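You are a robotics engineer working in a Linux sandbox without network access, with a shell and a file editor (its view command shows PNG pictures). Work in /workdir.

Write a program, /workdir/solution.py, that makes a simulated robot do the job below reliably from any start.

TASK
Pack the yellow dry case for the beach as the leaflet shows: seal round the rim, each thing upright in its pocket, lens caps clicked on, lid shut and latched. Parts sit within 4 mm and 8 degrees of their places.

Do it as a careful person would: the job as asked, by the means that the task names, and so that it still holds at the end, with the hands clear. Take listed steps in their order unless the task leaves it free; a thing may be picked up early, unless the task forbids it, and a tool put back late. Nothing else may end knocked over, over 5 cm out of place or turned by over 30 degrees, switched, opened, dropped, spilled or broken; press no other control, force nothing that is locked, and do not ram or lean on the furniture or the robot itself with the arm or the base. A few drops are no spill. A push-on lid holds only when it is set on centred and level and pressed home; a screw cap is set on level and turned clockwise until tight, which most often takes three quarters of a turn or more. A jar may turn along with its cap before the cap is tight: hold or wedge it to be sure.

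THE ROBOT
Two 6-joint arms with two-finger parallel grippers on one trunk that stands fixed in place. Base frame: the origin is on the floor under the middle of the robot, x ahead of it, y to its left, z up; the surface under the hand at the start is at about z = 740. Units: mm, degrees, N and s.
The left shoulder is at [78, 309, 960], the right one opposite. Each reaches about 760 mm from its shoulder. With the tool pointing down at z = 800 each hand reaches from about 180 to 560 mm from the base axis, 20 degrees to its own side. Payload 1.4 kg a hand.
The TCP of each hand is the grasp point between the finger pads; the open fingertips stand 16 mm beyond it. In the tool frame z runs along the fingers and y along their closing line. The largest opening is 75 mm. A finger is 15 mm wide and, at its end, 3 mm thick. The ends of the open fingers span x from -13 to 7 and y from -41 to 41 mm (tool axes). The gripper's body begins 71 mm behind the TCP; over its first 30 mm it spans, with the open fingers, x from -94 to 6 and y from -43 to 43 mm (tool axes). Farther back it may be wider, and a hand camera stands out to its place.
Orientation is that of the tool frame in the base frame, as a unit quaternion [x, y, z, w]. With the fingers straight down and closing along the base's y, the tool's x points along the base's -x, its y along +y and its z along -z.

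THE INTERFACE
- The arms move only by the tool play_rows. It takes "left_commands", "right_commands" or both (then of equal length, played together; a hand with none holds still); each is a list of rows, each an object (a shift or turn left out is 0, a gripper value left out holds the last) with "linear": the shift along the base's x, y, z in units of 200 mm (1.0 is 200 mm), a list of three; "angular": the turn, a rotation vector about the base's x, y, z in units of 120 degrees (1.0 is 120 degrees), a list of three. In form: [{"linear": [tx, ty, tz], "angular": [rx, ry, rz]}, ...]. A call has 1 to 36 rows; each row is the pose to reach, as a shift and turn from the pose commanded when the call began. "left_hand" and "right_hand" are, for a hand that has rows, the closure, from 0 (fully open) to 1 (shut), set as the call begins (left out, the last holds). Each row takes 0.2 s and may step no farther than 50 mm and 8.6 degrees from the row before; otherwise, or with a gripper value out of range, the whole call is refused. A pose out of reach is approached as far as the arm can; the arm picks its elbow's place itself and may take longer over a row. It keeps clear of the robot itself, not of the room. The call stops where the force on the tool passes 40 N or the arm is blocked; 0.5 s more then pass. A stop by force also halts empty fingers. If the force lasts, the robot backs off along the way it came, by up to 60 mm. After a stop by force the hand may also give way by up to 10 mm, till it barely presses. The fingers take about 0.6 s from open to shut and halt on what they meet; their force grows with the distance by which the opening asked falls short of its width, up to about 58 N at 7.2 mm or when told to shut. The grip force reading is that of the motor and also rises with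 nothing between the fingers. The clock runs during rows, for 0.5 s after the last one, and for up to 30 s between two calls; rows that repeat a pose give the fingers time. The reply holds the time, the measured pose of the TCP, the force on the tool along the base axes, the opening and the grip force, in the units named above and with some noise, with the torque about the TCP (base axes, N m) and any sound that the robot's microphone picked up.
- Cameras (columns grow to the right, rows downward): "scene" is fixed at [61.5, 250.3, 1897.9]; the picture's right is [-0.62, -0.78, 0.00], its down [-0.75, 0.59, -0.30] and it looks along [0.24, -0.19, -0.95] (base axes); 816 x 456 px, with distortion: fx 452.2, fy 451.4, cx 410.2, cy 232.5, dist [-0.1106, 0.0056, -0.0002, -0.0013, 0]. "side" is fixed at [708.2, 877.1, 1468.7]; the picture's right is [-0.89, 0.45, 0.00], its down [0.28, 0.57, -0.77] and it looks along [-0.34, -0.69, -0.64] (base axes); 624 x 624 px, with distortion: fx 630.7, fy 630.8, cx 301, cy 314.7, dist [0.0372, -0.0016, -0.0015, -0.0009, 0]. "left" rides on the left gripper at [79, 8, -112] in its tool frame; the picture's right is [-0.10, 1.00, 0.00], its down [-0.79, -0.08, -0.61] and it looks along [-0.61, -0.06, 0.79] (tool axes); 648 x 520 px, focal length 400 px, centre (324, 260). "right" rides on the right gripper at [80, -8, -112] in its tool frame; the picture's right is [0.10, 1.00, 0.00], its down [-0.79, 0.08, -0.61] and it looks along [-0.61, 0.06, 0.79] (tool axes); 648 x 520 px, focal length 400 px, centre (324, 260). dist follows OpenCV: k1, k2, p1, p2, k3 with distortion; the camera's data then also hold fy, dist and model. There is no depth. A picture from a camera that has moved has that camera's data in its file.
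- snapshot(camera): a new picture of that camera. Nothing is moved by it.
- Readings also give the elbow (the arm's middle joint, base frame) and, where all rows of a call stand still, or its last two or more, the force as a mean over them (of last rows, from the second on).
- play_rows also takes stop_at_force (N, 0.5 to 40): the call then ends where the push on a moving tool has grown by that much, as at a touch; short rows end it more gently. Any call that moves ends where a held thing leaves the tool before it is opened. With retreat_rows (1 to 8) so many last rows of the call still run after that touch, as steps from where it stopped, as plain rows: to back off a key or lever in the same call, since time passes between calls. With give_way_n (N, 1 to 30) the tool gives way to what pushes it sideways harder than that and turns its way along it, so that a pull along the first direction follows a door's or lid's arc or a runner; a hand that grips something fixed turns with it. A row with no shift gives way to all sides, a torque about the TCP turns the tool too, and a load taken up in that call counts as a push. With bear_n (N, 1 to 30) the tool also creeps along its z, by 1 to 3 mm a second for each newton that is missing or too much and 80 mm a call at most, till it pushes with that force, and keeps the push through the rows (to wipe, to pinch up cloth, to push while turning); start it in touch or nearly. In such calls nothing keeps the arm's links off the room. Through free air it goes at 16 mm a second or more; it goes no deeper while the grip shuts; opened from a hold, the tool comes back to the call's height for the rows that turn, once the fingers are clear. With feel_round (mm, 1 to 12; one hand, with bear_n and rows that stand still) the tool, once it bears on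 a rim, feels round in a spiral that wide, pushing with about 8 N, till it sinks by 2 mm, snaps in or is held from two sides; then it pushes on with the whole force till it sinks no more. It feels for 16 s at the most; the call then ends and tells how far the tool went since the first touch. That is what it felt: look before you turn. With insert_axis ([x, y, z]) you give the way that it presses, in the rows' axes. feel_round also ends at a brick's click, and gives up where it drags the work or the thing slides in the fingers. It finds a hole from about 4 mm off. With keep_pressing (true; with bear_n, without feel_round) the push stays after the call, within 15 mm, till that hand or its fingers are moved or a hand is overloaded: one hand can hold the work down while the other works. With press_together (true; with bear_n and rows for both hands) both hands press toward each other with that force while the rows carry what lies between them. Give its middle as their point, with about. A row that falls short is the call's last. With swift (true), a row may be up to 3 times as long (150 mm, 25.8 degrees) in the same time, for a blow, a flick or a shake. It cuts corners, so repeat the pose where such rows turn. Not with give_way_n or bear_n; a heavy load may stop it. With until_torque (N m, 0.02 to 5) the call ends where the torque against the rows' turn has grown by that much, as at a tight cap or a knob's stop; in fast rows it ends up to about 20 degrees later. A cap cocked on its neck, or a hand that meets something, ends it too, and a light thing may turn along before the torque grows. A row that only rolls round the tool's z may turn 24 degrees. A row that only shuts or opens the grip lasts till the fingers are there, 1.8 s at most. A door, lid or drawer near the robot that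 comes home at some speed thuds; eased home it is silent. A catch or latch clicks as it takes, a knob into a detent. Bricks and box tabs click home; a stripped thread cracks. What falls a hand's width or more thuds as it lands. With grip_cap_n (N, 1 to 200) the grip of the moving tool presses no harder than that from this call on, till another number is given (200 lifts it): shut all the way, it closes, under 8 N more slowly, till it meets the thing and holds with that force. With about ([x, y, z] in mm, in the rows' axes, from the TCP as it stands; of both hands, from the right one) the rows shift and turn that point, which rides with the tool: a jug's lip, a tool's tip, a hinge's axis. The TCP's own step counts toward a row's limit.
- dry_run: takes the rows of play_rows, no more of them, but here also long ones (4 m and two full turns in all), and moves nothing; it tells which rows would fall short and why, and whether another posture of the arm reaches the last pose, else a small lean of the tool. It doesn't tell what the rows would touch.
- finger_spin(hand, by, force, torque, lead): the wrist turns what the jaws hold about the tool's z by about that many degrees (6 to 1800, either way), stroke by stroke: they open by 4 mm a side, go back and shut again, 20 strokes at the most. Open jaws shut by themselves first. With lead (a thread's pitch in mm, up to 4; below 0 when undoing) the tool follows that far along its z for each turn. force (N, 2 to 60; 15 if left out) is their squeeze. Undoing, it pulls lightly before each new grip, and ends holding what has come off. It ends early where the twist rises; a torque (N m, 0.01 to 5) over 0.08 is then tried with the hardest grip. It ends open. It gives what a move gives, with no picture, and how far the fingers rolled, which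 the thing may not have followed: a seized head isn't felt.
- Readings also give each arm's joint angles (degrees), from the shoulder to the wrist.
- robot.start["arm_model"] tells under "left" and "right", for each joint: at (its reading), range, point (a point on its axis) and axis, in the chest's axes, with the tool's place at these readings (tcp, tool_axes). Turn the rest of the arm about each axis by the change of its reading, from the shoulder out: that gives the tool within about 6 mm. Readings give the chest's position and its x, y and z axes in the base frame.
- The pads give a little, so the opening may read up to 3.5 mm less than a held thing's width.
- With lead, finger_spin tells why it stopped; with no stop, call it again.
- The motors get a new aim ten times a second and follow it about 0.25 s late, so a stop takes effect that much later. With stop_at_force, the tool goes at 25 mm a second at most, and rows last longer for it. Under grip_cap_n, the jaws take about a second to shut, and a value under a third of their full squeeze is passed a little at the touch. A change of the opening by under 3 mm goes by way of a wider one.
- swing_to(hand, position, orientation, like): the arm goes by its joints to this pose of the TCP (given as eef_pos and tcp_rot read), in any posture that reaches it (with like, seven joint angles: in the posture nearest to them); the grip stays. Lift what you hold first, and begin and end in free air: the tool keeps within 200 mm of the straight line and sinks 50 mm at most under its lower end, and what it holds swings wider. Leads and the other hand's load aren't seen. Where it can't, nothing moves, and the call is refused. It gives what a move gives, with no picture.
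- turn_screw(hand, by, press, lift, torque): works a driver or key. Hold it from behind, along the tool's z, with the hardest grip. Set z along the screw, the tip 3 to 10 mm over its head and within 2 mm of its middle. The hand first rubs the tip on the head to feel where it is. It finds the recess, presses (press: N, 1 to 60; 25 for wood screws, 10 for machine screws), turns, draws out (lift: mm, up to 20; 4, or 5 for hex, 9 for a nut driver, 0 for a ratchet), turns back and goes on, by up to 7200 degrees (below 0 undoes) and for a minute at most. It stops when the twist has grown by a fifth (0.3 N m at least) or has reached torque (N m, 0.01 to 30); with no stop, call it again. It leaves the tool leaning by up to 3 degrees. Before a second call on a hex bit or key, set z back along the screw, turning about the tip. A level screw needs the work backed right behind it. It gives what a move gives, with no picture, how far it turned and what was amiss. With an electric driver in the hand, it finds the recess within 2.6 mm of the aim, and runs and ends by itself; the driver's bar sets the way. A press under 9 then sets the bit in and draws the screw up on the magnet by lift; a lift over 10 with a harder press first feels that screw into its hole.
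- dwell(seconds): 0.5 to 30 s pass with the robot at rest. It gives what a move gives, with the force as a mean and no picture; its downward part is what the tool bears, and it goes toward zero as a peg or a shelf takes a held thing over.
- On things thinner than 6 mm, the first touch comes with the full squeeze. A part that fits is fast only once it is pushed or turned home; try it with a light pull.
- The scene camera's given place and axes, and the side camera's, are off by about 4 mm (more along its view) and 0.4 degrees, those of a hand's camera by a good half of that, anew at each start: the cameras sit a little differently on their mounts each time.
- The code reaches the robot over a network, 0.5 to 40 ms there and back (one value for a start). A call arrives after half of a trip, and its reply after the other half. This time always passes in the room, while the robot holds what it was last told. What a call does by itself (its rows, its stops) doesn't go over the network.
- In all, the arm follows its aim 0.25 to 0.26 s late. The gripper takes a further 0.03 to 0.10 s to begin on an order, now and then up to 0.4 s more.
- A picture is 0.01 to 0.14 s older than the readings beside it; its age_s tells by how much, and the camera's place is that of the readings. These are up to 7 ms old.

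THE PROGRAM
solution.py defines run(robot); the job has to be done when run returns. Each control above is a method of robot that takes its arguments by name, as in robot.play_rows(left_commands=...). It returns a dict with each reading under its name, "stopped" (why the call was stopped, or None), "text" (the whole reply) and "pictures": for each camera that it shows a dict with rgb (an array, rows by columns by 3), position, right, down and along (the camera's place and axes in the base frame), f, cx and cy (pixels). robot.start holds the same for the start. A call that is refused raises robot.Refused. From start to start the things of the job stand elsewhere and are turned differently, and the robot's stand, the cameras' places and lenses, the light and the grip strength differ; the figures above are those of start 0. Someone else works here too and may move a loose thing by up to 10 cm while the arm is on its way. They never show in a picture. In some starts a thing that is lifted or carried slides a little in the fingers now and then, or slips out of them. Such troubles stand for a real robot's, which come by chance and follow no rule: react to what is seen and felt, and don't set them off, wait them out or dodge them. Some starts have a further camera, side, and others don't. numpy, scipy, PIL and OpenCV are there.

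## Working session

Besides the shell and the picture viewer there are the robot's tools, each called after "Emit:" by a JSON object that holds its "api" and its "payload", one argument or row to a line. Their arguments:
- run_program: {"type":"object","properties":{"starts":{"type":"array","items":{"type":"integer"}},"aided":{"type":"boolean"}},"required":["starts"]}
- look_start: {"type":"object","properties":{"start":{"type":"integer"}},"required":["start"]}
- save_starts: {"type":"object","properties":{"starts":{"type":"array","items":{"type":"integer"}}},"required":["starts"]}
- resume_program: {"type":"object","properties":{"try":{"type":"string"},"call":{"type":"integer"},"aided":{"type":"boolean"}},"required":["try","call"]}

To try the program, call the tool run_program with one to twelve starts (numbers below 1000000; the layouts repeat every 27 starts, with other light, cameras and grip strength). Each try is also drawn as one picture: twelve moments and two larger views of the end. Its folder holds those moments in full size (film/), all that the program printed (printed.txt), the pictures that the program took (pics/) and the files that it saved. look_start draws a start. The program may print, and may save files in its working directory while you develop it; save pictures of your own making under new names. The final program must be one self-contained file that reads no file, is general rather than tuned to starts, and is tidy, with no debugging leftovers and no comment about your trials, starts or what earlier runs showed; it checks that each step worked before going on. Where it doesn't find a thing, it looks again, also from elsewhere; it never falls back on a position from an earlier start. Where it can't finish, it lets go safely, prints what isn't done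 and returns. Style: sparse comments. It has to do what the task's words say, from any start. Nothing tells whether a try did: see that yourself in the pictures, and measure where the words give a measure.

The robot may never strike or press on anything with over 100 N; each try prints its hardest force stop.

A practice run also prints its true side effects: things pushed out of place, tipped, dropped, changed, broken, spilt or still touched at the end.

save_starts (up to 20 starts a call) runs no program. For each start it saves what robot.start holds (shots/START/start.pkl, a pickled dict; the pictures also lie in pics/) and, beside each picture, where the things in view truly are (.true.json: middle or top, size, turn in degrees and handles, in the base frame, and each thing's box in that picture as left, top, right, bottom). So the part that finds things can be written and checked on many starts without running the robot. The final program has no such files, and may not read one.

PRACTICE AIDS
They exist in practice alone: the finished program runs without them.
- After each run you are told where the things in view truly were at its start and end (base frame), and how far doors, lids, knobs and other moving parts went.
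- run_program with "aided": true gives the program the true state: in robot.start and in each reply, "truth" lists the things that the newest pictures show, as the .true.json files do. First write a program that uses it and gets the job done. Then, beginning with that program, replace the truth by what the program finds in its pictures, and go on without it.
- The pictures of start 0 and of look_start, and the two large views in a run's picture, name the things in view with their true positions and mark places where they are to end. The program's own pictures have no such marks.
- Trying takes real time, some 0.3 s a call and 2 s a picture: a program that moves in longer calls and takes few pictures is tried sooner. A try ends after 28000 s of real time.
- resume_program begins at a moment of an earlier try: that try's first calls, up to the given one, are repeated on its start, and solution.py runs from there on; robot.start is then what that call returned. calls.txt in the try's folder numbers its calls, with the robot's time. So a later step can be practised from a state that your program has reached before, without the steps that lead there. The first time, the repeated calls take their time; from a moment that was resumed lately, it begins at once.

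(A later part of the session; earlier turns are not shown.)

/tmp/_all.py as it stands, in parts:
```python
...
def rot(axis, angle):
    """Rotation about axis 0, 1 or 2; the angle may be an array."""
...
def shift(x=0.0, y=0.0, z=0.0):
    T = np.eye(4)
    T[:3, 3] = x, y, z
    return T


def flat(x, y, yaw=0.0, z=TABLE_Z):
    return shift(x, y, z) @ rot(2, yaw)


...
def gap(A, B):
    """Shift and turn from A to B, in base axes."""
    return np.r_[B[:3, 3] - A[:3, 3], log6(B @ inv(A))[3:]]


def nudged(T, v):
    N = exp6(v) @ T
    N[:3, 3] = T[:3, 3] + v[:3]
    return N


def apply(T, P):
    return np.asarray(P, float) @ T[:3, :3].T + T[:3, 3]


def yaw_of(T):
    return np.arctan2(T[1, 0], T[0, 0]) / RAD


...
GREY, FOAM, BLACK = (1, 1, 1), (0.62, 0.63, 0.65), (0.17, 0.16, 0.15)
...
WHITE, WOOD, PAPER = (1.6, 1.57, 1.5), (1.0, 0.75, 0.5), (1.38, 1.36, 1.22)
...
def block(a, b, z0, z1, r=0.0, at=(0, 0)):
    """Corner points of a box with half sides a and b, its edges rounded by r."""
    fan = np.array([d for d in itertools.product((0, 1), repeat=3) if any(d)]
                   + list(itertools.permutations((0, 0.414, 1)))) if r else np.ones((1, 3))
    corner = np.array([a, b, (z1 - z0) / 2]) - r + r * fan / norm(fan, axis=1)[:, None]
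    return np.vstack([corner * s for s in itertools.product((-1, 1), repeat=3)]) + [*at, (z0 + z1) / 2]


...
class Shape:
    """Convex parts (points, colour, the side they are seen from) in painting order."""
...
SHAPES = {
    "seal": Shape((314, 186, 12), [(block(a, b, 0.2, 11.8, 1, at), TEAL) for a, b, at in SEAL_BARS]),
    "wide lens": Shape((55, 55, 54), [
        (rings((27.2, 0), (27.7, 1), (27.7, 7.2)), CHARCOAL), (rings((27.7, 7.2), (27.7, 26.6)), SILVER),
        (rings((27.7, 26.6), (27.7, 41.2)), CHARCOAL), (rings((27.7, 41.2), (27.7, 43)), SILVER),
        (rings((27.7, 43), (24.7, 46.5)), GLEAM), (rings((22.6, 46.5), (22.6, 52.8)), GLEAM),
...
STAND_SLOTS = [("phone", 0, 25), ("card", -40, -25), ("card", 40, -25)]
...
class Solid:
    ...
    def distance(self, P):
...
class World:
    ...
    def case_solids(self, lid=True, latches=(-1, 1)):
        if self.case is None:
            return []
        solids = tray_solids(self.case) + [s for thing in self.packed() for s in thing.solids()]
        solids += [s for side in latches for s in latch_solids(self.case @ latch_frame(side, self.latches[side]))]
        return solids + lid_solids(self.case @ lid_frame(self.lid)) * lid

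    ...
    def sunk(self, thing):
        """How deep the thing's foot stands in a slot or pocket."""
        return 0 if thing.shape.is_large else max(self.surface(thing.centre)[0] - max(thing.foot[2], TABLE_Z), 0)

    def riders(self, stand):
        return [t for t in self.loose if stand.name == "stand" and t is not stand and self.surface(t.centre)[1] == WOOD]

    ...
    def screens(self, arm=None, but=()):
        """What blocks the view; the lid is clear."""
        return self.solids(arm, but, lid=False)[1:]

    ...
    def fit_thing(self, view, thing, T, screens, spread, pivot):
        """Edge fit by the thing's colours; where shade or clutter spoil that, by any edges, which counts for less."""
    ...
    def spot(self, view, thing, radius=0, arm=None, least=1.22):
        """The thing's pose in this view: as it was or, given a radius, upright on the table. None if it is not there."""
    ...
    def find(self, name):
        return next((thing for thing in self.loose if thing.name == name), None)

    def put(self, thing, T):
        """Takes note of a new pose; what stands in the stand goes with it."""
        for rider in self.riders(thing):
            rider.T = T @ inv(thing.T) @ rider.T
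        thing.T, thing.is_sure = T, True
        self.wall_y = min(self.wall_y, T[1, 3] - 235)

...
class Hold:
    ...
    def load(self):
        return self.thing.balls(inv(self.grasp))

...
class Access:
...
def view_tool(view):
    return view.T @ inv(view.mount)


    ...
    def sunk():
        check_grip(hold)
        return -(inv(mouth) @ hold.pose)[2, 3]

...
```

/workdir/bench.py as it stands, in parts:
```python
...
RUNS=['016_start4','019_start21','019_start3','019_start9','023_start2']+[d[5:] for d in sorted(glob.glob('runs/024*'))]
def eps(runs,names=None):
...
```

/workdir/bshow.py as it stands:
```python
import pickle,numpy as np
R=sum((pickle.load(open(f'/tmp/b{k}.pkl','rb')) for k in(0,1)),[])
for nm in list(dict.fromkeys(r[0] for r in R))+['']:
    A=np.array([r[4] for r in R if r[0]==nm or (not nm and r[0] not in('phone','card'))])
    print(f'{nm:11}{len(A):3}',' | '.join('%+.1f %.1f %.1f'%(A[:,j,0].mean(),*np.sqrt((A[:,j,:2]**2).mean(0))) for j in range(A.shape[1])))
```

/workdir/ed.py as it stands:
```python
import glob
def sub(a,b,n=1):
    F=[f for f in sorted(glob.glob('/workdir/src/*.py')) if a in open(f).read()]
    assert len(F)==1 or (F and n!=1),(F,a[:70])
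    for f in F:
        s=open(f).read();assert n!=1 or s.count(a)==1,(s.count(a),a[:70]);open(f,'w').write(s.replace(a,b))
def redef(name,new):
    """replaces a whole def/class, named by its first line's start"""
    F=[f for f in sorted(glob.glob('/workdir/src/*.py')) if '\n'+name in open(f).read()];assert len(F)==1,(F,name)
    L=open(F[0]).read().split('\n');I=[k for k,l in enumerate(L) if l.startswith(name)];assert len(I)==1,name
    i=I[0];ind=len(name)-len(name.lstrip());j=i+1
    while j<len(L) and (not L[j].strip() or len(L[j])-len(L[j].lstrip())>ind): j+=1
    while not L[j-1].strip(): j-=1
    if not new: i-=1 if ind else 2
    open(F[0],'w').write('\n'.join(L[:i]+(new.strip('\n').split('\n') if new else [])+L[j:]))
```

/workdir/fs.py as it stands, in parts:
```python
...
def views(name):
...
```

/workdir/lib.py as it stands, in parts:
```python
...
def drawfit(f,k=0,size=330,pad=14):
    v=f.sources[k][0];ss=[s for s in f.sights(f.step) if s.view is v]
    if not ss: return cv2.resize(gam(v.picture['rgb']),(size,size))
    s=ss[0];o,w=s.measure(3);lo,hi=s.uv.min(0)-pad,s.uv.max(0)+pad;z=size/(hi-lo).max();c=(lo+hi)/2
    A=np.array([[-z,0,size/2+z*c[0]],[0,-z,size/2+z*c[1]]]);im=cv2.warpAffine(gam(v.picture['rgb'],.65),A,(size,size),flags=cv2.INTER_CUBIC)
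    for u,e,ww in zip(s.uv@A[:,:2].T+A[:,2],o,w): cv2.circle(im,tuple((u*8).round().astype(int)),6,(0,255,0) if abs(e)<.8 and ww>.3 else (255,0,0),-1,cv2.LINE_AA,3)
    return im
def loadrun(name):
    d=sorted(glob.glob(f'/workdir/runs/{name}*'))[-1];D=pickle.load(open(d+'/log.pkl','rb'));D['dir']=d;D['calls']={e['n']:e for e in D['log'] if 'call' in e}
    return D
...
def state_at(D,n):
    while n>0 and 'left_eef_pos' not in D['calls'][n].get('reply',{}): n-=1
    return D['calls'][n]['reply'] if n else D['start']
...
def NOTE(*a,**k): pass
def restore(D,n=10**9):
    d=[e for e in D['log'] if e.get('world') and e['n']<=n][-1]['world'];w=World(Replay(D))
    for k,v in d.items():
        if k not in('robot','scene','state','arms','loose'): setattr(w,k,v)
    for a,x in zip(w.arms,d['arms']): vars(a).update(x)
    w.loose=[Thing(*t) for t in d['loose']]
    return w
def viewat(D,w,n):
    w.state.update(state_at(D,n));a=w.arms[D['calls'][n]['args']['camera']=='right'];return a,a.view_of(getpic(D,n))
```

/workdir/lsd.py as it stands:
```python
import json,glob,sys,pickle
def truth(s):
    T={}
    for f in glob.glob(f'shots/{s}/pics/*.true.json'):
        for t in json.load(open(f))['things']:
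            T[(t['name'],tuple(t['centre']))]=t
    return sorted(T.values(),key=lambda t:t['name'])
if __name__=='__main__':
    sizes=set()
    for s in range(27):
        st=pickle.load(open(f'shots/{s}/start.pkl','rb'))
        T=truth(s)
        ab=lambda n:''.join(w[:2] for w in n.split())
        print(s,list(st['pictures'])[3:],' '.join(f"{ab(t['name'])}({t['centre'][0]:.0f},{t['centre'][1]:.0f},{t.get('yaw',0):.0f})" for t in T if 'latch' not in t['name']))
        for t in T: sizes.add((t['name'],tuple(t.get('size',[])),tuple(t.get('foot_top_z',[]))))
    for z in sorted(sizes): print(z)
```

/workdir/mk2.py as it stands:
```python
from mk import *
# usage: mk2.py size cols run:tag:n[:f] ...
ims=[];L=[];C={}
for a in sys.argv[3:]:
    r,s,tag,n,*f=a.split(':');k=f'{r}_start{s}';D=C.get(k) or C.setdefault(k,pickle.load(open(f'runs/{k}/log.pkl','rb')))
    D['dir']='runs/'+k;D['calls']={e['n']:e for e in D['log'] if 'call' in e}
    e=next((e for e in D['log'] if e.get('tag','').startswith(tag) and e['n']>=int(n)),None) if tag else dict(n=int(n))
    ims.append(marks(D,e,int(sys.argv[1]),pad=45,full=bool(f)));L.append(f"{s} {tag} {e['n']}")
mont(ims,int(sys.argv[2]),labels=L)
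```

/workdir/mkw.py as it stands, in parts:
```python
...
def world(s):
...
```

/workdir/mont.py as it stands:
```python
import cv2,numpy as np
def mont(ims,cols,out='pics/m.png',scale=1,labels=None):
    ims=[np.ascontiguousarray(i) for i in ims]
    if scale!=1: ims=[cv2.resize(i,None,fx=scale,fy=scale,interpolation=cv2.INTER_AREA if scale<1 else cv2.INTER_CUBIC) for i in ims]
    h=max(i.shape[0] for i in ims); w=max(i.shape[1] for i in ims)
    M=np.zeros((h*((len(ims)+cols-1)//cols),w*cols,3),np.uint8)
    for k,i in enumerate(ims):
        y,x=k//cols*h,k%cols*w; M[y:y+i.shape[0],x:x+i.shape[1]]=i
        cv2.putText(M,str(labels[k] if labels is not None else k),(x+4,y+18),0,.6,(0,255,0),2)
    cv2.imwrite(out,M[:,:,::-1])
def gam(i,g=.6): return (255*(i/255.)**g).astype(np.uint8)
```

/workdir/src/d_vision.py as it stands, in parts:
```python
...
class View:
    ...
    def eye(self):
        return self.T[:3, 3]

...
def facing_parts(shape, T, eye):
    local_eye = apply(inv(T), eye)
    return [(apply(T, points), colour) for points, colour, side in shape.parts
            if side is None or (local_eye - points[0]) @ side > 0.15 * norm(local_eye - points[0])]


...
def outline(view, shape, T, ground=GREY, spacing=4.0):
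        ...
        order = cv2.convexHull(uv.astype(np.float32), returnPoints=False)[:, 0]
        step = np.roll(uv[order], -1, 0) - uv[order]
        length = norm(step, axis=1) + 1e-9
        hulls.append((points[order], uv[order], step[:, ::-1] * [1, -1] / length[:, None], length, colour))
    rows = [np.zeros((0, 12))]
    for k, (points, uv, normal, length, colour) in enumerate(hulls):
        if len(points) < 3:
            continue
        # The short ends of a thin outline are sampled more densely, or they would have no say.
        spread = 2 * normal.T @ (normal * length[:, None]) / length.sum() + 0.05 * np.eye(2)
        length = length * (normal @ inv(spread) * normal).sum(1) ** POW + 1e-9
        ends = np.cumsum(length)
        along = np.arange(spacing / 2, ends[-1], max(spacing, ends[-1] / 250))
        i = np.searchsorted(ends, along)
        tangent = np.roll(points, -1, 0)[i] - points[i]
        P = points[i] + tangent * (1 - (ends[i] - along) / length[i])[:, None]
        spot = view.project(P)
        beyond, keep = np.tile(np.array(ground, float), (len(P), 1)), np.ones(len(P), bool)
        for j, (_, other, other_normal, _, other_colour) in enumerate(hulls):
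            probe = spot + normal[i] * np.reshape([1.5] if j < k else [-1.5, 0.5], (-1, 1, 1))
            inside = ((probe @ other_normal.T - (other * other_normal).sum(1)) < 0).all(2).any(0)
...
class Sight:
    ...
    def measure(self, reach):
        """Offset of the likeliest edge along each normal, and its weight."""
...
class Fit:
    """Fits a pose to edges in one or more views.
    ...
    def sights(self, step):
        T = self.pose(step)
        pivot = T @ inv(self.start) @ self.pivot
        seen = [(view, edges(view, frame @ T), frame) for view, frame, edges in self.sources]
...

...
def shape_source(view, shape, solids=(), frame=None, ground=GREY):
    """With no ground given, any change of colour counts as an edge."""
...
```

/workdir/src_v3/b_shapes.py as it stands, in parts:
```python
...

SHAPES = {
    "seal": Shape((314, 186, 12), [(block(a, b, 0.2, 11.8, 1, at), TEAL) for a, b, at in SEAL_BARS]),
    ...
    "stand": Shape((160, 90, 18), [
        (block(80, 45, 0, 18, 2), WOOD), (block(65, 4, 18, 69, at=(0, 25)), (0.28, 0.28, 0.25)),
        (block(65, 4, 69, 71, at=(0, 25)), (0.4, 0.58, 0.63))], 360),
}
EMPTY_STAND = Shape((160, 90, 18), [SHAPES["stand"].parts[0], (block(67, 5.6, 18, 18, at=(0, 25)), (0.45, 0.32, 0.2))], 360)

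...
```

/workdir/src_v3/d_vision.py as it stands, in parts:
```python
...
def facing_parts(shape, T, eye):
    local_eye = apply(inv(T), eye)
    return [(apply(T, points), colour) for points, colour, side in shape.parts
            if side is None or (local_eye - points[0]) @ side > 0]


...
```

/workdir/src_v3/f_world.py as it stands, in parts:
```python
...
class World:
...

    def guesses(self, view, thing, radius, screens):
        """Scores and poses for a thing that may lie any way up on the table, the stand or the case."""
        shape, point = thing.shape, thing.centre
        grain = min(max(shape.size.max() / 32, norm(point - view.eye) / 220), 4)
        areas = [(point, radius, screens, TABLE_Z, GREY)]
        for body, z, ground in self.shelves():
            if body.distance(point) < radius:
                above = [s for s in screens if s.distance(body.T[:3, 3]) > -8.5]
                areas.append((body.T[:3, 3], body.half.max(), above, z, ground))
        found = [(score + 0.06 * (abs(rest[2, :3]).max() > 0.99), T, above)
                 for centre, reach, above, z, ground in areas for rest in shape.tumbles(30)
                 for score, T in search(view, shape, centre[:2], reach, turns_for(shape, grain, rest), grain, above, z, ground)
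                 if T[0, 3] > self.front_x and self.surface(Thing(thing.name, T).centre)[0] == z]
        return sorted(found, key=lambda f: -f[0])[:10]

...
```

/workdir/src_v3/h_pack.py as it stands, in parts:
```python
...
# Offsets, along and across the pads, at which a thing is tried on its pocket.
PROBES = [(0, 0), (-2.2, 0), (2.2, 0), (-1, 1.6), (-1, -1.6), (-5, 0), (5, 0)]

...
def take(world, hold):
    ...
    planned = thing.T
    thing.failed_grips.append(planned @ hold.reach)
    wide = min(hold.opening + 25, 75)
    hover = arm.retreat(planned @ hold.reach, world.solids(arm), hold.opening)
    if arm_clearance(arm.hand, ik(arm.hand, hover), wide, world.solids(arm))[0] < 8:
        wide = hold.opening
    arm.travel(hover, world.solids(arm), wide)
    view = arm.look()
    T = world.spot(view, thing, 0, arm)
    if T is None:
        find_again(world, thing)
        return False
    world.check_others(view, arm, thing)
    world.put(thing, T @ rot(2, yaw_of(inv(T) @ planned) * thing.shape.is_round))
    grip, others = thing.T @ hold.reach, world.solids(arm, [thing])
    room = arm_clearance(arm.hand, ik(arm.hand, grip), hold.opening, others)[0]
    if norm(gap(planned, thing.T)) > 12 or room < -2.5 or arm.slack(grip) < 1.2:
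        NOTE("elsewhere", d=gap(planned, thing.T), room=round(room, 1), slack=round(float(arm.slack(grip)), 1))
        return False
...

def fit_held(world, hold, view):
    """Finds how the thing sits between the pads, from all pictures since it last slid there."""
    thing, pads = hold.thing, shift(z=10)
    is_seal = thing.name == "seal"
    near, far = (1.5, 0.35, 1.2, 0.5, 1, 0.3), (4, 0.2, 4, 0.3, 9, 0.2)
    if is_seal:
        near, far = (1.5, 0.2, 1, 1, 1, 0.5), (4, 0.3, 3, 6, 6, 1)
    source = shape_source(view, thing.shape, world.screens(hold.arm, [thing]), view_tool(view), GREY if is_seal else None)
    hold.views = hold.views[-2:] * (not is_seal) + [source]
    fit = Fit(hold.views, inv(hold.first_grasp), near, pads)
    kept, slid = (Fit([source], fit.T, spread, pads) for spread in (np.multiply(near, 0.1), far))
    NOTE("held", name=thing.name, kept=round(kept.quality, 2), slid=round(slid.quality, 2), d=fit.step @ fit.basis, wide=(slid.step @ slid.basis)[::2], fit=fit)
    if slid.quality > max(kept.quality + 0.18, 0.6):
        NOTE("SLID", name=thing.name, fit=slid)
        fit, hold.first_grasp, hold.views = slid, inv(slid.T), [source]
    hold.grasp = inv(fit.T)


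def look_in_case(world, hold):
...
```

```bash
cd /workdir && cp src_v3/d_vision.py src/d_vision.py && python3 - <<'E'
from ed import *
sub("if side is None or (local_eye - points[0]) @ side > 0]","if side is None or (local_eye - points[0]) @ side > 0.15 * norm(local_eye - points[0])]")
sub("""        ends = np.cumsum(length)
""","""        # The short ends of a thin outline are sampled more densely, or they would have no say.
        spread = 2 * normal.T @ (normal * length[:, None]) / length.sum() + 0.05 * np.eye(2)
        length = length * (normal @ inv(spread) * normal).sum(1) ** 0.6 + 1e-9
        ends = np.cumsum(length)
""")
sub('''EMPTY_STAND = Shape((160, 90, 18), [SHAPES["stand"].parts[0], (block(67, 5.6, 18, 18, at=(0, 25)), (0.45, 0.32, 0.2))], 360)''',
'''BARE_STAND = Shape((160, 90, 18), [SHAPES["stand"].parts[0], *[
    (block(a, b, 18, 18, at=at), (0.45, 0.32, 0.2))
    for a, b, at in ((67, 5.6, (0, 25)), (13, 1.9, (-40, -25)), (13, 1.9, (40, -25)))]], 360)''')
sub("EMPTY_STAND","BARE_STAND")
E
cat > t.py <<'E'
from bench import *
import lib
ims=[];L=[]
for o in eps(RUNS,('phone','card')):
    e=o['spot']
    if e['tag']!='spot': continue
    w,D=o['w'],o['D'];arm,v=viewat(D,w,e['n']);v.T=e['eye'];st=w.find('stand');st.shape=BARE_STAND
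    th=min((t for t in w.loose if t.name==o['name']),key=lambda t:norm(t.T-e['T']))
    scr=[s for s in w.screens(arm,[st]) if s.distance(st.centre)<330]
    f=w.fit_thing(v,st,st.T,scr,(3,3,1.5,.3,.3,1.5),st.T)
    x,y=min(((x,y) for n,x,y in STAND_SLOTS if n==o['name']),key=lambda p:norm(apply(st.T,(*p,6))-th.T[:3,3]))
    T=f.T@shift(x,y,6);d=(inv(e['T'])@T)[:3,3]*[1,0,1]
    print(o['run'][2:],o['name'],e['n'],f'q{f.quality:.2f}/{f.count}',(f.step@f.basis)[:3].round(1),'old',o['err'](o['G0']).round(1),'new',o['err'](o['G0']@shift(*d)).round(1))
    ims.append(drawfit(f,size=300));L.append(f"{o['run'][9:]} {e['n']}")
mont(ims[-12:],4,labels=L[-12:])
E
python3 - < t.py
```

```text
6_start4 phone 207 q0.95/91 [ 1.7 -0.4 -1.6] old [-6.   0.7 -7.2] new [ 5.2  0.7 -5.9]
6_start4 card 384 q0.82/200 [-0.   0.3  0.2] old [-0.1 -2.1 -2.3] new [-1.2 -2.1 -2.6]
6_start4 card 409 q0.68/268 [-0.3  0.1 -0.2] old [ 0.4 -0.7 -2. ] new [-0.2 -0.7 -1.7]
9_start21 card 397 q0.78/216 [ 0.5 -0.1  1.8] old [ 0.7 -2.1 -0.8] new [ 2.  -2.1 -2.9]
9_start21 card 422 q0.70/229 [-1.9 -0.6  0.9] old [ 0.4 -1.1 -0.9] new [-0.5 -1.1 -1.8]
9_start3 card 474 q0.90/215 [-0.2  3.3  0.3] old [-0.7  1.2  2.5] new [2.7 1.2 0.8]
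9_start9 card 529 q0.91/217 [-5.1  1.2  2.6] old [-4.9  1.6  1.7] new [ 2.8  1.6 -0.8]
3_start2 phone 217 q0.80/109 [ 1.7 -0.7  1.1] old [-4.7 -1.   1. ] new [ 4.9 -1.  -2.1]
3_start2 card 365 q0.83/227 [1.9 1.2 2.5] old [-2.6 -1.7 -0.9] new [-0.7 -1.7 -3.9]
3_start2 card 389 q0.66/280 [1.4 1.7 2.3] old [-2.  -1.9  0.4] new [-0.5 -1.9 -2.2]
4_start12 card 355 q0.85/232 [ 1.6  4.6 -0.6] old [ 0.9  0.3 -0.7] new [ 0.1  0.3 -0.8]
4_start12 card 400 q0.90/185 [2.9 1.  0. ] old [-9.9  0.6 -0.1] new [ 2.6  0.6 -0.3]
4_start19 phone 243 q0.71/123 [-3.3  2.3  0.9] old [-8.   1.   0.6] new [ 0.5  1.  -1.3]
4_start19 card 398 q0.84/227 [-3.7 -0.2  1.7] old [-0.7 -0.4  0.1] new [ 0.9 -0.4 -1.6]
4_start19 card 423 q0.84/188 [-3.   0.5  1.5] old [9.2 0.9 0.2] new [ 2.   0.9 -1.6]
4_start6 phone 199 q0.93/108 [-2.  -2.3  4.1] old [-6.5  0.8  4.5] new [ 4.   0.8 -0.4]
4_start6 card 492 q0.83/209 [-1.6 -0.1  1.3] old [ 0.1 -0.1 -2.6] new [ 0.5 -0.1 -4.1]
4_start6 card 517 q0.65/256 [-1.6 -0.6  0.6] old [ 0.3 -0.8 -2.2] new [ 1.1 -0.8 -3.3]
4_start7 phone 226 q0.90/79 [ 0.4 -0.2 -2.7] old [ 5.8 -0.9 -0.7] new [ 3.5 -0.9  0.3]
4_start7 card 380 q0.89/202 [-0.3 -0.3  0.2] old [ 3.6 -0.7 -2.3] new [ 2.3 -0.7 -2.1]
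4_start7 card 421 q0.71/269 [ 0.5 -1.7 -0.2] old [ 1.9 -1.9 -3.5] new [ 1.5 -1.9 -3.5]
4_start8 phone 200 q0.86/112 [ 0.1 -1.6 -2.7] old [12.  -0.3 -4. ] new [ 3.1 -0.3 -1. ]
4_start8 card 402 q0.77/229 [-4.7  4.5 -0.2] old [ 1.3 -1.2 -2.7] new [ 1.  -1.2 -2.7]
4_start8 card 426 q0.64/269 [-4.7  4.2 -1.8] old [ 0.3 -1.7 -2.1] new [-0.7 -1.7 -1.1]
```

View /workdir/pics/m.png

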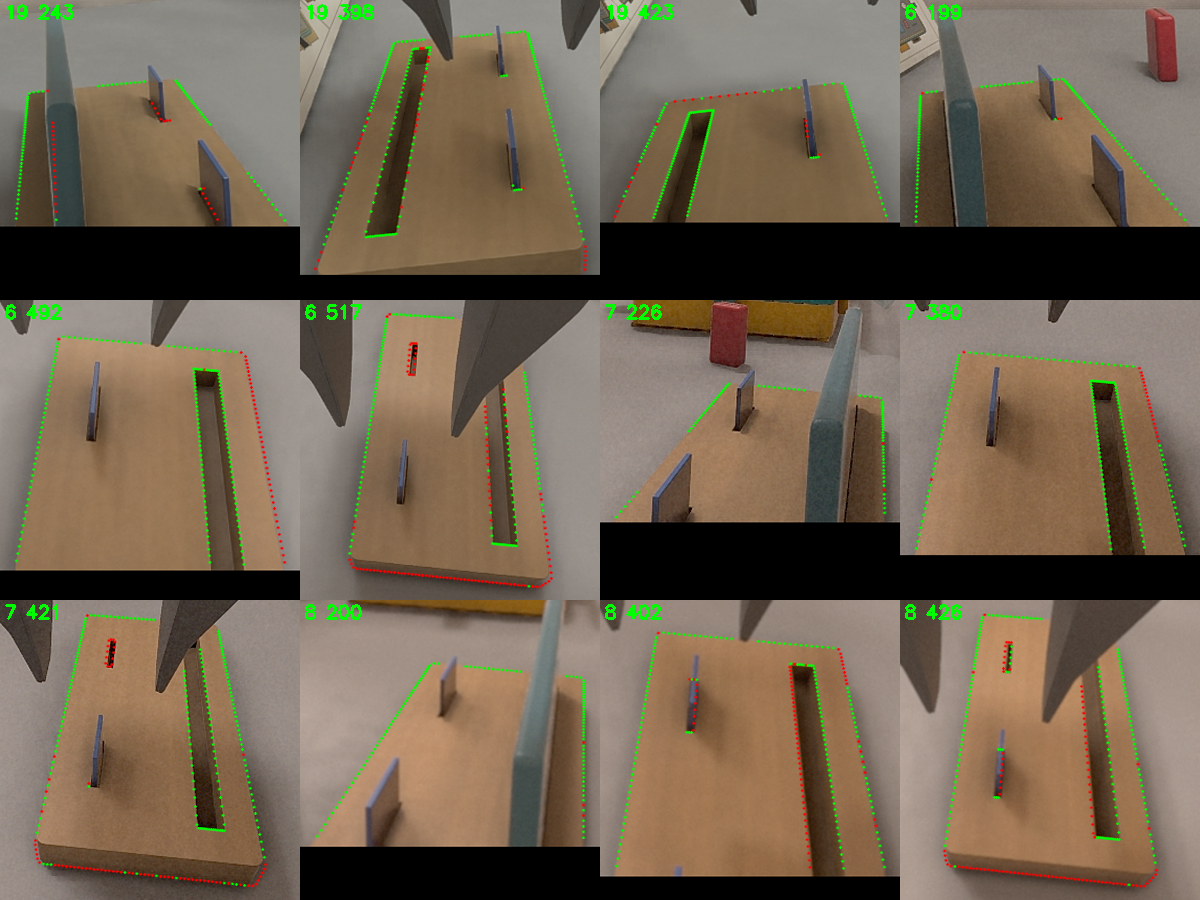

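```bash
cd /workdir && cat > t.py <<'E'
from bench import *
import lib
EP=[]
for o in eps(RUNS,('phone','card')):
    e=o['spot']
    if e['tag']!='spot': continue
    w,D=o['w'],o['D'];arm,v=viewat(D,w,e['n']);v.T=e['eye'];st=w.find('stand');st.shape=BARE_STAND
    th=min((t for t in w.loose if t.name==o['name']),key=lambda t:norm(t.T-e['T']))
    for k in range(2):
        scr=[s for s in w.screens(arm,[st]) if s.distance(st.centre)<130]
        if not k: w.put(st,w.fit_thing(v,st,st.T,scr,(3,3,1.5,.3,.3,1.5),st.T).T)
    x,y=min(((x,y) for n,x,y in STAND_SLOTS if n==o['name']),key=lambda p:norm(apply(st.T,(*p,6))-th.T[:3,3]))
    EP.append((o['name'],v,st.T,scr,shift(x,y,6),e['T'],o['err'],o['G0']))
def make(a,b,r,sa,sb,ca,cb,z0):
    return Shape((160,90,18),[(block(a,b,z0,18,r),WOOD)]+[(block(p,q,18,18,at=at),(.45,.32,.2)) for p,q,at in((sa,sb,(0,25)),(ca,cb,(-40,-25)),(ca,cb,(40,-25)))],360)
def ev(p,show=False):
    sh=make(*p);Q=[];A={'phone':[],'card':[]}
    for nm,v,T,scr,seat,old,err,G0 in EP:
        f=Fit([shape_source(v,sh,scr)],T,(1,1,1.5,.3,.3,.3));o,wt=f.sights(f.step)[0].measure(3);Q.append((wt*np.exp(-.5*(o/.6)**2)).mean())
        A[nm].append(err(G0@shift(*(inv(old)@f.T@seat)[:3,3]*[1,0,1])))
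    if show: print(p,round(np.mean(Q),3),*[f'{k} {np.mean(a,0)} sd {np.std(a,0)}' for k,a in A.items()],flush=True)
    return np.mean(Q)
p=np.array([80,45,.5,67,5.6,13,1.9,0]);st=[.3,.2,.4,.3,.15,.3,.15,.7];best=ev(p,True)
for rnd in range(2):
    for j in range(len(p)):
        for sg in(1,-1):
            moved=False
            for _ in range(4):
                q=p.copy();q[j]+=sg*st[j];v=ev(q)
                if v<=best+.001: break
                best,p,moved=v,q,True
            if moved: break
    ev(p,True)
E
time python3 - < t.py
```

```text
[80.  45.   0.5 67.   5.6 13.   1.9  0. ] 0.689 phone [ 2.93  0.05 -0.77] sd [1.64 0.83 1.99] card [ 0.8  -0.65 -1.6 ] sd [1.29 1.15 1.27]
[80.   44.4   1.3  66.7   5.45 12.4   1.9   1.4 ] 0.775 phone [ 4.73  0.05 -2.44] sd [1.44 0.83 2.03] card [ 1.98 -0.65 -3.37] sd [1.38 1.15 1.41]
[79.7  44.4   1.7  66.1   5.45 12.4   1.9   1.4 ] 0.795 phone [ 4.77  0.05 -2.74] sd [1.4  0.83 2.05] card [ 2.14 -0.65 -3.55] sd [1.46 1.15 1.45]
real	0m42.079s
user	0m42.443s
sys	0m0.893s
```

```bash
cd /workdir && python3 - <<'E'
from ed import *
sub('''BARE_STAND = Shape((160, 90, 18), [SHAPES["stand"].parts[0], *[
    (block(a, b, 18, 18, at=at), (0.45, 0.32, 0.2))
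    for a, b, at in ((67, 5.6, (0, 25)), (13, 1.9, (-40, -25)), (13, 1.9, (40, -25)))]], 360)
''','')
sub('''SHAPES = {''','''BARE_STAND = Shape((160, 90, 18), [(block(80.8, 45.2, 1, 18, 1.2), WOOD), *[
    (block(a, b, 18, 18, at=at), (0.45, 0.32, 0.2))
    for a, b, at in ((67.2, 5.6, (0, 25.2)), (12.7, 1.9, (-40.4, -25.2)), (12.7, 1.9, (40.4, -25.2)))]], 360)

SHAPES = {''')
sub("(block(80, 45, 0, 18, 2), WOOD), (block(65","BARE_STAND.parts[0], (block(65")
sub('''    def guesses(self''','''    def spot_in_slot(self, view, thing, arm):
        """Seen edge-on, a thing in the stand is placed by the stand; its own edges only tell how it leans."""
        stand = self.find("stand")
        start = flat(*stand.T[:2, 3], yaw_of(stand.T))
        for _ in range(2):
            fit = Fit([shape_source(view, BARE_STAND, self.screens(arm, [stand]))], start, (3, 3, 1.5, 0.3, 0.3, 1.5))
            NOTE("slot", d=fit.step @ fit.basis, fit=fit)
            if fit.quality < 0.45:
                return None
            self.put(stand, fit.T)
            start = fit.T
        fit = self.fit_thing(view, thing, thing.T, self.screens(arm, [thing]), (0.1, 0.7, 0.1, 4, 0.1, 0.5), thing.T)
        NOTE("spot", name=thing.name, fit=fit)
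        return fit.T if fit.quality > 0.35 else None

    def guesses(self''')
sub("""    T = world.spot(view, thing, 0, arm)
    if T is None:
        find_again""","""    in_slot = thing in world.riders(world.find("stand")) and world.sunk(thing) > 4
    T = world.spot_in_slot(view, thing, arm) if in_slot else world.spot(view, thing, 0, arm)
    if T is None:
        find_again""")
E
cat > t.py <<'E'
from bench import *
VAR=[(1.5,.35,1.2,.5,1,.3),(2,.5,2,.6,2,.4),(3,.5,3,.6,3,.4),(1.2,.7,1.2,1,1,.5),(2,.9,2,1,1,.5)]
R=[]
for o in eps(RUNS[int(sys.argv[1])::2]):
    e=o['spot'];w=o['w'];G0=o['G0']
    if e['tag']=='spot':
        arm,v=viewat(o['D'],w,e['n']);v.T=e['eye'];th=min((t for t in w.loose if t.name==o['name']),key=lambda t:norm(t.T-e['T']))
        T=w.spot_in_slot(v,th,arm) if o['name'] in('phone','card') else w.spot(v,th,0,arm)
        if T is None: print('none',o['run'],o['name'],e['n'])
        else:
            if th.shape.is_round: T=T@rot(2,yaw_of(inv(T)@e['T']))
            G0=nudged(G0,gap(G0,G0@inv(e['T'])@T)*(1,0,1,0,1,0))
    sh=SHAPES[o['name']];row=[o['err'](G0)];scr=o['w'].case_solids(lid=False)
    for sp in VAR: row.append(o['err'](Fit([shape_source(v,sh,scr,view_tool(v),None) for v in o['V']],G0,sp,pads).T))
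    R.append((o['name'],o['run'],o['n'],o['passes'],np.array(row)))
pickle.dump(R,open(f'/tmp/b{sys.argv[1]}.pkl','wb'))
E
export OMP_NUM_THREADS=1 OPENBLAS_NUM_THREADS=1; time (python3 - 0 < t.py & python3 - 1 < t.py; wait); python3 bshow.py; python3 - <<'E'
import pickle,numpy as np
R=sum((pickle.load(open(f'/tmp/b{k}.pkl','rb')) for k in(0,1)),[])
for r in R:
    if abs(r[4][2,0])>2.6: print(r[:4],r[4][:,0].round(1),r[4][:,2].round(1))
E
```

```text
none 019_start9 battery 376
wide lens   11 -0.3 1.2 1.1 | +0.1 0.9 1.1 | +0.1 0.9 1.1 | +0.2 1.0 1.1 | -0.2 0.8 1.1 | +0.1 0.9 1.1
macro lens  11 -0.2 0.9 0.6 | -0.2 0.6 0.6 | -0.1 0.6 0.5 | -0.0 0.8 0.5 | -0.2 0.6 0.6 | -0.2 0.6 0.6
large cap   11 +0.3 1.3 0.8 | +0.4 1.2 0.8 | +0.4 1.2 0.8 | +0.4 1.1 0.8 | +0.4 1.1 0.8 | +0.4 1.1 0.8
small cap   11 -0.0 0.9 0.6 | +0.4 0.7 0.6 | +0.4 0.7 0.6 | +0.4 0.7 0.6 | +0.4 0.7 0.6 | +0.4 0.7 0.6
power bank  11 -0.3 2.2 0.9 | +1.1 1.5 0.8 | +1.1 1.5 0.8 | +1.1 1.5 0.8 | +1.1 1.5 0.8 | +1.1 1.5 0.8
phone       11 -0.1 3.6 0.9 | -0.5 2.4 0.7 | -0.5 2.9 1.0 | -0.4 2.8 1.0 | -0.8 3.0 1.0 | -0.8 3.1 1.0
battery     28 -0.0 2.4 0.9 | +1.1 1.5 0.9 | +0.9 1.5 0.9 | +0.9 1.5 0.9 | +1.1 1.7 0.9 | +0.9 1.3 0.9
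canister    10 +0.2 1.3 0.9 | +0.6 0.9 0.9 | +0.6 0.8 1.0 | +0.6 0.8 1.0 | +0.6 0.9 0.9 | +0.7 0.8 0.9
card reader 10 -0.5 1.4 1.0 | +0.3 1.4 1.0 | +0.5 1.3 0.9 | +0.7 1.3 0.9 | +0.2 1.3 1.0 | +0.4 1.3 1.0
card        20 +0.2 2.2 1.3 | +0.2 1.7 1.2 | +0.1 1.8 1.2 | -0.2 1.6 1.2 | +0.2 1.7 1.3 | +0.0 1.7 1.3
           103 -0.1 1.7 0.9 | +0.6 1.2 0.9 | +0.6 1.2 0.8 | +0.6 1.2 0.9 | +0.5 1.2 0.9 | +0.5 1.1 0.9
('phone', '016_start4', 222, 0) [3.7 2.7 4.1 4.1 2.9 2.4] [-4.8 -3.7 -3.8 -3.8 -3.8 -3.7]
('phone', '019_start3', 263, 1) [-8.3 -6.5 -8.1 -7.7 -8.7 -9.2] [-1.3  2.4 -0.1  0.   2.9  3.1]
('battery', '024_start12', 269, 0) [-0.5  2.5  2.6  2.7  2.5  2.7] [-0.5 -1.9 -2.  -2.  -1.8 -2. ]
('power bank', '024_start8', 187, 0) [2.7 2.7 2.7 2.7 2.7 2.7] [-1.  -0.9 -0.9 -0.9 -0.9 -0.9]
('card reader', '024_start8', 393, 0) [3.  3.  3.1 3.2 2.9 2.9] [-1.3 -1.1 -1.2 -1.4 -1.1 -1. ]
('power bank', '019_start9', 263, 3) [3.4 3.  3.  3.  3.  3. ] [-1.9 -3.1 -3.2 -3.3 -3.1 -3.2]
('card', '019_start9', 608, 2) [7.8 6.5 6.9 5.7 6.5 6.2] [-2.9 -2.4 -2.6 -2.3 -2.4 -2.3]
('battery', '024_start7', 266, 0) [3.9 3.6 3.5 3.6 3.6 0.8] [-4.4 -2.6 -2.5 -2.6 -2.6 -1.3]
real	0m54.421s
user	1m34.867s
sys	0m0.902s
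```

```bash
cd /workdir && python3 - <<'E'
from ed import *
redef("def fit_held",'''
def fit_held(world, hold, view):
    """Finds how the thing sits between the pads: from the last three pictures or, if it has slid, from this one."""
    thing, pads, first = hold.thing, shift(z=10), inv(hold.first_grasp)
    is_seal = thing.name == "seal"
    near, far = (1.7, 0.45, 1.5, 0.6, 1.3, 0.4), (4, 0.4, 4, 0.6, 8, 0.4)
    if is_seal:
        near, far = (1.5, 0.2, 1, 1, 1, 0.5), (4, 0.3, 3, 6, 6, 1)
    source = shape_source(view, thing.shape, world.screens(hold.arm, [thing]), view_tool(view), GREY if is_seal else None)
    hold.views = hold.views[-2:] * (not is_seal) + [source]
    fit = Fit(hold.views, first, near, pads)
    kept, slid = Fit([source], fit.T, np.multiply(near, 0.1), pads), Fit([source], first, far, pads)
    NOTE("held", name=thing.name, kept=round(kept.quality, 2), slid=round(slid.quality, 2), d=fit.step @ fit.basis, wide=(slid.step @ slid.basis)[::2], fit=fit)
    if slid.quality * min(slid.count / max(kept.count, 1), 1) > max(kept.quality + 0.22, 0.6):
        NOTE("SLID", name=thing.name, fit=slid)
        fit, hold.views = slid, [source]
    hold.grasp = inv(fit.T)
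''')
sub("PROBES = [(0, 0), (-2.2, 0), (2.2, 0), (-1, 1.6), (-1, -1.6), (-5, 0), (5, 0)]","PROBES = [(-0.6, 0), (-3, 0), (2, 0), (-1, 1.6), (-1, -1.6), (-6, 0), (5, 0)]")
E
awk '$1>=163 && $1<=175' runs/024_start19/o.txt | cut -c1-150; awk '$1>=154 && $1<=164' runs/024_start12/o.txt | cut -c1-150;  awk '$1>=133 && $1<=199' runs/024_start7/o.txt | grep -E "over|down|press|TEXT"| cut -c1-150; python3 - <<'E'
from ov import *
D=loadrun('024_start7')
for n in list(range(133,141))+list(range(173,181))+list(range(188,197)):
    r=state_at(D,n);t=near(r['truth'],'small cap' if n>160 else 'large cap',(0,0,0));l=near(r['truth'],'macro lens' if n>160 else 'wide lens',(0,0,0))
    print(n,np.subtract(t['centre'],l['centre']),t['foot_top_z'],t['tilt'],l['foot_top_z'][1],l['tilt'],end=' | ')
E
```

```text
165 over off=[-0.6 0.5 2.8 0.1 0.2 0.1] lead=[0.7 0.1 0.5 -0.1 -0.3 0. ]
166 down feels=False off=[-0.6 1.3 -1.3 0.1 -0.1 0.2] lead=[0.5 -0.7 -5. -0.1 -0. -0.1]
170 over off=[0.9 0.4 3.6 -0.3 -0.2 0.1] lead=[-0. -0.9 -0.6 0.1 0.2 0. ]
171 TEXT the left tool went since the first touch: [-0.8, -0.3, -0.9] | heard: snap | stopped in row 3 (left hand): it sank and bears again, or is hel
172 down feels=True off=[-0.8 0. -5.8 0.4 -0.8 -0.1] lead=[0. 0. 0. -0. 0. -0.]
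154 over off=[-0.3 -0. 3.2 -0.1 0.1 -0.2] lead=[-0.4 -0.8 -1.6 0.2 -0. 0.3]
155 down feels=False off=[-2.2 -0.3 -0.8 -0.4 0.4 0. ] lead=[0.4 0.9 -7.1 0.6 0.1 0.1]
159 over off=[0.1 0.9 2.6 0.2 -0.2 -0.1] lead=[0.8 0.2 0.5 0.1 0. 0.2]
160 TEXT the left tool went since the first touch: [0.3, -0.6, 0.1]
160 down feels=True off=[0.6 0.6 -5.7 0. 0.3 -0.3] lead=[0. 0. 0. -0. -0. -0.]
161 TEXT heard: snap
161 press lead=[0.6 0.4 -2.4 0.4 0.2 -0.2] f=[-1.7 0.7 8.9]
133 over off=[0.4 0.6 2.4 0.1 -0.1 -0. ] lead=[-1. -0. -0.1 -0.1 0.1 -0. ]
134 down feels=False off=[0.4 0.4 -1. -0.1 -0.4 -0.1] lead=[-0.9 0.1 -6.2 0.1 0.4 0. ]
137 over off=[-0.1 0.2 3.2 -0. 0. -0.2] lead=[-0.4 -0.3 -1.1 0.2 0. 0.2]
138 TEXT the left tool went since the first touch: [0.2, -0.5, 0.5]
138 down feels=True off=[-0. -1.3 -0.1 0.6 -1.8 -0.1] lead=[0. 0. 0. 0. 0. 0.]
148 over off=[-1.7 0.2 2.7 0. -0.2 0.1] lead=[-0.6 1.6 0. 0.3 -0.1 -0.1]
149 down feels=False off=[-1.4 -0.1 -4.5 0.1 -0.4 -0. ] lead=[-0.8 2. -2.3 0.4 0.1 0. ]
150 press lead=[-0.9 2. -5. 0.5 0.2 0.1] f=[3.7 -0.7 5.3]
151 TEXT heard: snap
151 press lead=[-0.6 2.1 -7.3 0.4 0.1 0. ] f=[1.4 -1.3 8. ]
173 over off=[-0.3 -0.3 2.7 -0. 0.1 -0.2] lead=[-0.2 1.6 -2.6 0.2 0.2 0.3]
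174 down feels=False off=[-1. -0.8 -1. -0.1 0.6 -0.1] lead=[-0.5 2.2 -8.4 0.6 0.2 0.1]
178 over off=[-0.3 0.5 2.7 -0.3 0. -0.2] lead=[0.6 1.5 -0.6 0.4 -0. 0.1]
179 TEXT the left tool went since the first touch: [-0.3, -0.7, 0.3]
179 down feels=True off=[-0.8 -0.3 0.2 -0.7 -0.4 -0.2] lead=[0. 0. 0. -0. -0. -0.]
188 over off=[-2.2 -0.4 2.6 0.2 0. 0.1] lead=[-0.2 -1.1 -0.1 -0.4 -0.1 0. ]
189 down feels=False off=[-3. -0.3 -0.9 0. 0.4 0.3] lead=[0.2 -0.5 -6.1 -0. -0.1 -0.1]
193 over off=[-2.2 1.4 1.1 0.1 -0.4 -0. ] lead=[1.2 -0.3 1.1 -0.3 -0.6 0. ]
194 TEXT the left tool went since the first touch: [-0.3, -0.7, -0.1]
194 down feels=True off=[-0.4 0.7 -5.8 -0.8 0.2 -0.1] lead=[0. 0. 0. -0. 0. 0.]
195 TEXT heard: snap
195 press lead=[0.6 0.5 -2.1 0.2 0. -0.1] f=[-1.1 0.2 9.6]
133 [ 2.  2. 36.] [808.0, 821.0] 0 806.0 0 | 134 [ 2.  2. 34.] [806.0, 819.0] 0 806.0 0 | 135 [ 0.  2. 36.] [808.0, 822.0] 0 806.0 0 | 136 [ 3.  1. 40.] [812.0, 825.0] 0 806.0 0 | 137 [ 1.  2. 36.] [809.0, 822.0] 0 806.0 0 | 138 [ 2.  1. 34.] [805.0, 820.0] 1 806.0 0 | 139 [-1.  1. 34.] [806.0, 821.0] 2 806.0 0 | 140 [-5.  1. 38.] [809.0, 825.0] 3 806.0 0 | 173 [ 2. -1. 39.] [816.0, 829.0] 0 814.0 0 | 174 [ 3. -1. 37.] [814.0, 827.0] 1 814.0 0 | 175 [ 3.  0. 41.] [817.0, 831.0] 0 814.0 0 | 176 [ 1.  0. 39.] [816.0, 829.0] 1 814.0 0 | 177 [ 1.  0. 39.] [816.0, 829.0] 0 814.0 0 | 178 [ 1.  0. 39.] [816.0, 829.0] 0 814.0 0 | 179 [ 2.  1. 38.] [814.0, 828.0] 1 815.0 1 | 180 [-1.  2. 39.] [815.0, 829.0] 0 814.0 0 | 188 [ 1. -1. 39.] [815.0, 829.0] 0 814.0 0 | 189 [ 1. -1. 37.] [814.0, 827.0] 0 814.0 0 | 190 [ 0. -2. 41.] [817.0, 830.0] 1 814.0 0 | 191 [ 1. -1. 41.] [818.0, 831.0] 0 814.0 0 | 192 [ 1. -1. 41.] [818.0, 831.0] 0 814.0 0 | 193 [-1.  0. 37.] [814.0, 827.0] 1 814.0 0 | 194 [ 0.  0. 32.] [808.0, 822.0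] 1 814.0 0 | 195 [-1.  0. 31.] [807.0, 821.0] 1 814.0 0 | 196 [-1.  0. 31.] [807.0, 821.0] 1 814.0 1 | 
```

```bash
cd /workdir && awk '$1>=307 && $1<=352' runs/024_start6/o.txt | cut -c1-200; python3 - <<'E'
from ov import *
D=loadrun('024_start6')
for n in (315,316,317,318,321,323): print(n,[(t['centre'],t['tilt'],t['yaw']) for t in state_at(D,n)['truth'] if 'batt' in t['name']][-1],state_at(D,n)['right_eef_pos'])
print(restore(D).front_x)
E
python3 - 440 3 024:6::323:f 024:6::327:f 024:6::331:f 024:6::335:f 024:6::339:f 024:6::343:f < mk2.py
```

```text
307 case d=[-0.5 0.1 0.8 -0.1 -0.3 0.2] q=0.95/213
307 inspect name=battery qs=[78.4 82.4 81.5] high=0.6 q=0.78/66
307 ck 
307 plan name=battery hand=right cost=1.0 passes=0 tilt=20
310 spot name=battery radius=0 merit=1.49 q=0.63/97
312 at grip miss=[0.1 0.1 -0.3 -0.1 0.3 -0.1]
313 gripped width=17.2 slid=[0.1 0. 0.3 -0. 0.2 0. ] force=55.1
316 held name=battery kept=0.89 slid=0.89 d=[-1. -0. 0.5 0.4 -1. -0. ] wide=[-0. 0.1 -0. ] q=0.89/97
317 TEXT stopped in row 11 (right hand): the held thing left the tool; the commanded pose is now the measured one
318 SETBACK why=the right arm was stopped on its way: stopped in row 11 (right hand): the held thing left the tool; the commanded pose is now the measured one
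321 ck 
323 spot name=battery radius=125 merit=0
323 guess name=battery scores=[84.1 72.8 72.3 69.8 66.6 65.6 65.5 64.6 64.5 62.3 70. ] merits=[]
325 spot name=battery radius=125 merit=0
325 guess name=battery scores=[82.4 78.2 77.8 77.6 76.7 76.2 76.1 75.8 75.6 75.6 70. ] merits=[147.1] q=0.71/38
327 fallen name=battery merits=[99.2] at=[392. 130.7 790.9] up=[-0.8 -0. 0.6] bedded=False q=0.52/34
333 spot name=battery radius=90 merit=0
333 guess name=battery scores=[71.7 67.9 67.6 65.7 60. 60. 59.8 59.4 59.3 58.4 70. ] merits=[125. 124.8 121.6] q=0.67/50
335 fallen name=battery merits=[160.9 90. 173.1] at=[377.7 102.6 804.2] up=[-0.1 1. 0. ] bedded=False q=0.52/73
337 spot name=battery radius=90 merit=0
337 guess name=battery scores=[78.9 74.2 72.5 71.9 70.3 68.5 66.6 66.5 66.4 65.8 70. ] merits=[146.8 135.7 127.4 120.3 115.6] q=0.68/58
339 fallen name=battery merits=[127.2 116.6 73.4 81.2 60.8] at=[389. 104.3 788.1] up=[-0.7 0. 0.7] bedded=False q=0.80/64
342 spot name=battery radius=90 merit=0.64 q=0.15/28
342 guess name=battery scores=[74.7 71.3 70.5 69.1 69. 69. 68.5 67.4 67.3 67. 70. ] merits=[136.6 123.8 123.8 121.6 113.4] q=0.79/25
344 fallen name=battery merits=[105.9 86.5 117.8 78.8 88.4] at=[392.1 119.1 791.1] up=[0.1 0. 1. ] bedded=False q=0.94/38
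347 spot name=battery radius=90 merit=0.92 q=0.40/27
347 guess name=battery scores=[80.8 77.3 76.5 74.6 71.7 63.4 61.1 60.7 58.2 57.7 70. ] merits=[113.4 111.4] q=0.40/27
349 fallen name=battery merits=[146. 56.5] at=[401.5 -23.2 764.2] up=[0. -0. -1.] bedded=True q=0.33/33
351 spot name=battery radius=130 merit=0
351 guess name=battery scores=[86.9 81.9 78.1 75.6 75.3 70.6 70.5 70.1 67.8 67.5 70. ] merits=[145.5 129.9 128. 118.7] q=0.75/58
315 ([399.0, 110.0, 778.0], 0, -94.0) [237.5, -244.1, 826.8]
316 ([399.0, 110.0, 778.0], 0, -94.0) [237.5, -244.1, 826.8]
317 ([399.0, 110.0, 778.0], 0, -94.0) [372.4, -85.2, 884.6]
318 ([399.0, 110.0, 778.0], 0, -94.0) [372.4, -85.6, 884.5]
321 ([399.0, 110.0, 778.0], 0, -94.0) [366.7, -90.1, 937.9]
323 ([399.0, 110.0, 778.0], 0, -94.0) [352.2, -66.4, 931.2]
185
```

View /workdir/pics/m.png

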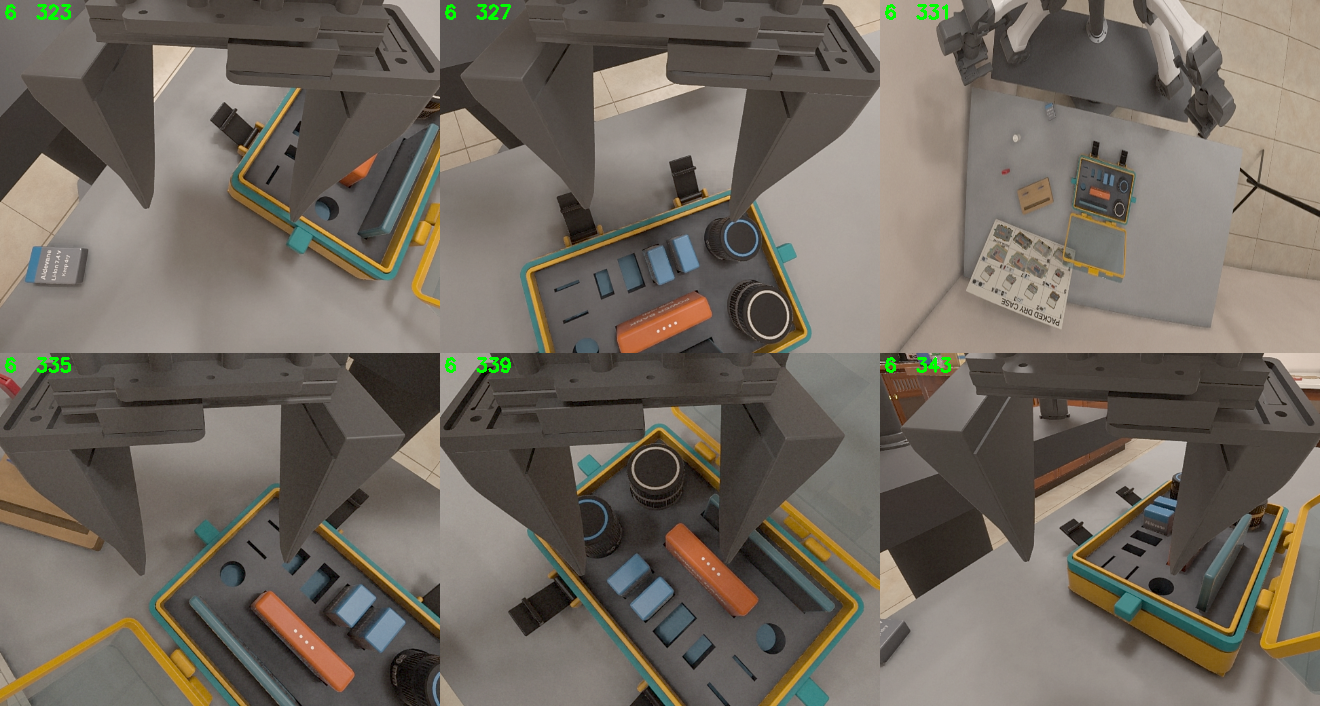

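```bash
cd /workdir && cat > t.py <<'E'
from lib import *
for d in sorted(glob.glob('runs/0*')):
    try: D=pickle.load(open(d+'/log.pkl','rb'))
    except Exception: continue
    seen={};out=[];n=0
    for t in D['start'].get('truth',[]): seen.setdefault(t['name'],[]).append(np.array(t['centre']))
    for e in D['log']:
        r=e.get('reply',{});n=e.get('n',n)
        for t in r.get('truth',[]):
            c=np.array(t['centre']);S=seen.setdefault(t['name'],[])
            if 'foot_top_z' in t and t['foot_top_z'][0]<747 and 'latch' not in t['name'] and all(norm(c-s)>12 for s in S):
                if len(S)>=(3 if 'batt' in t['name'] else 2 if 'camera card' in t['name'] else 1): out.append(f"{n} {t['name']} {min(norm(c-s) for s in S):.0f}mm tilt{t.get('tilt')}")
                S.append(c)
    if out or n>300: print(d[5:],n,out[:6])
E
python3 - < t.py
```

```text
Traceback (most recent call last):
  File "<stdin>", line 6, in <module>
TypeError: list indices must be integers or slices, not str
```

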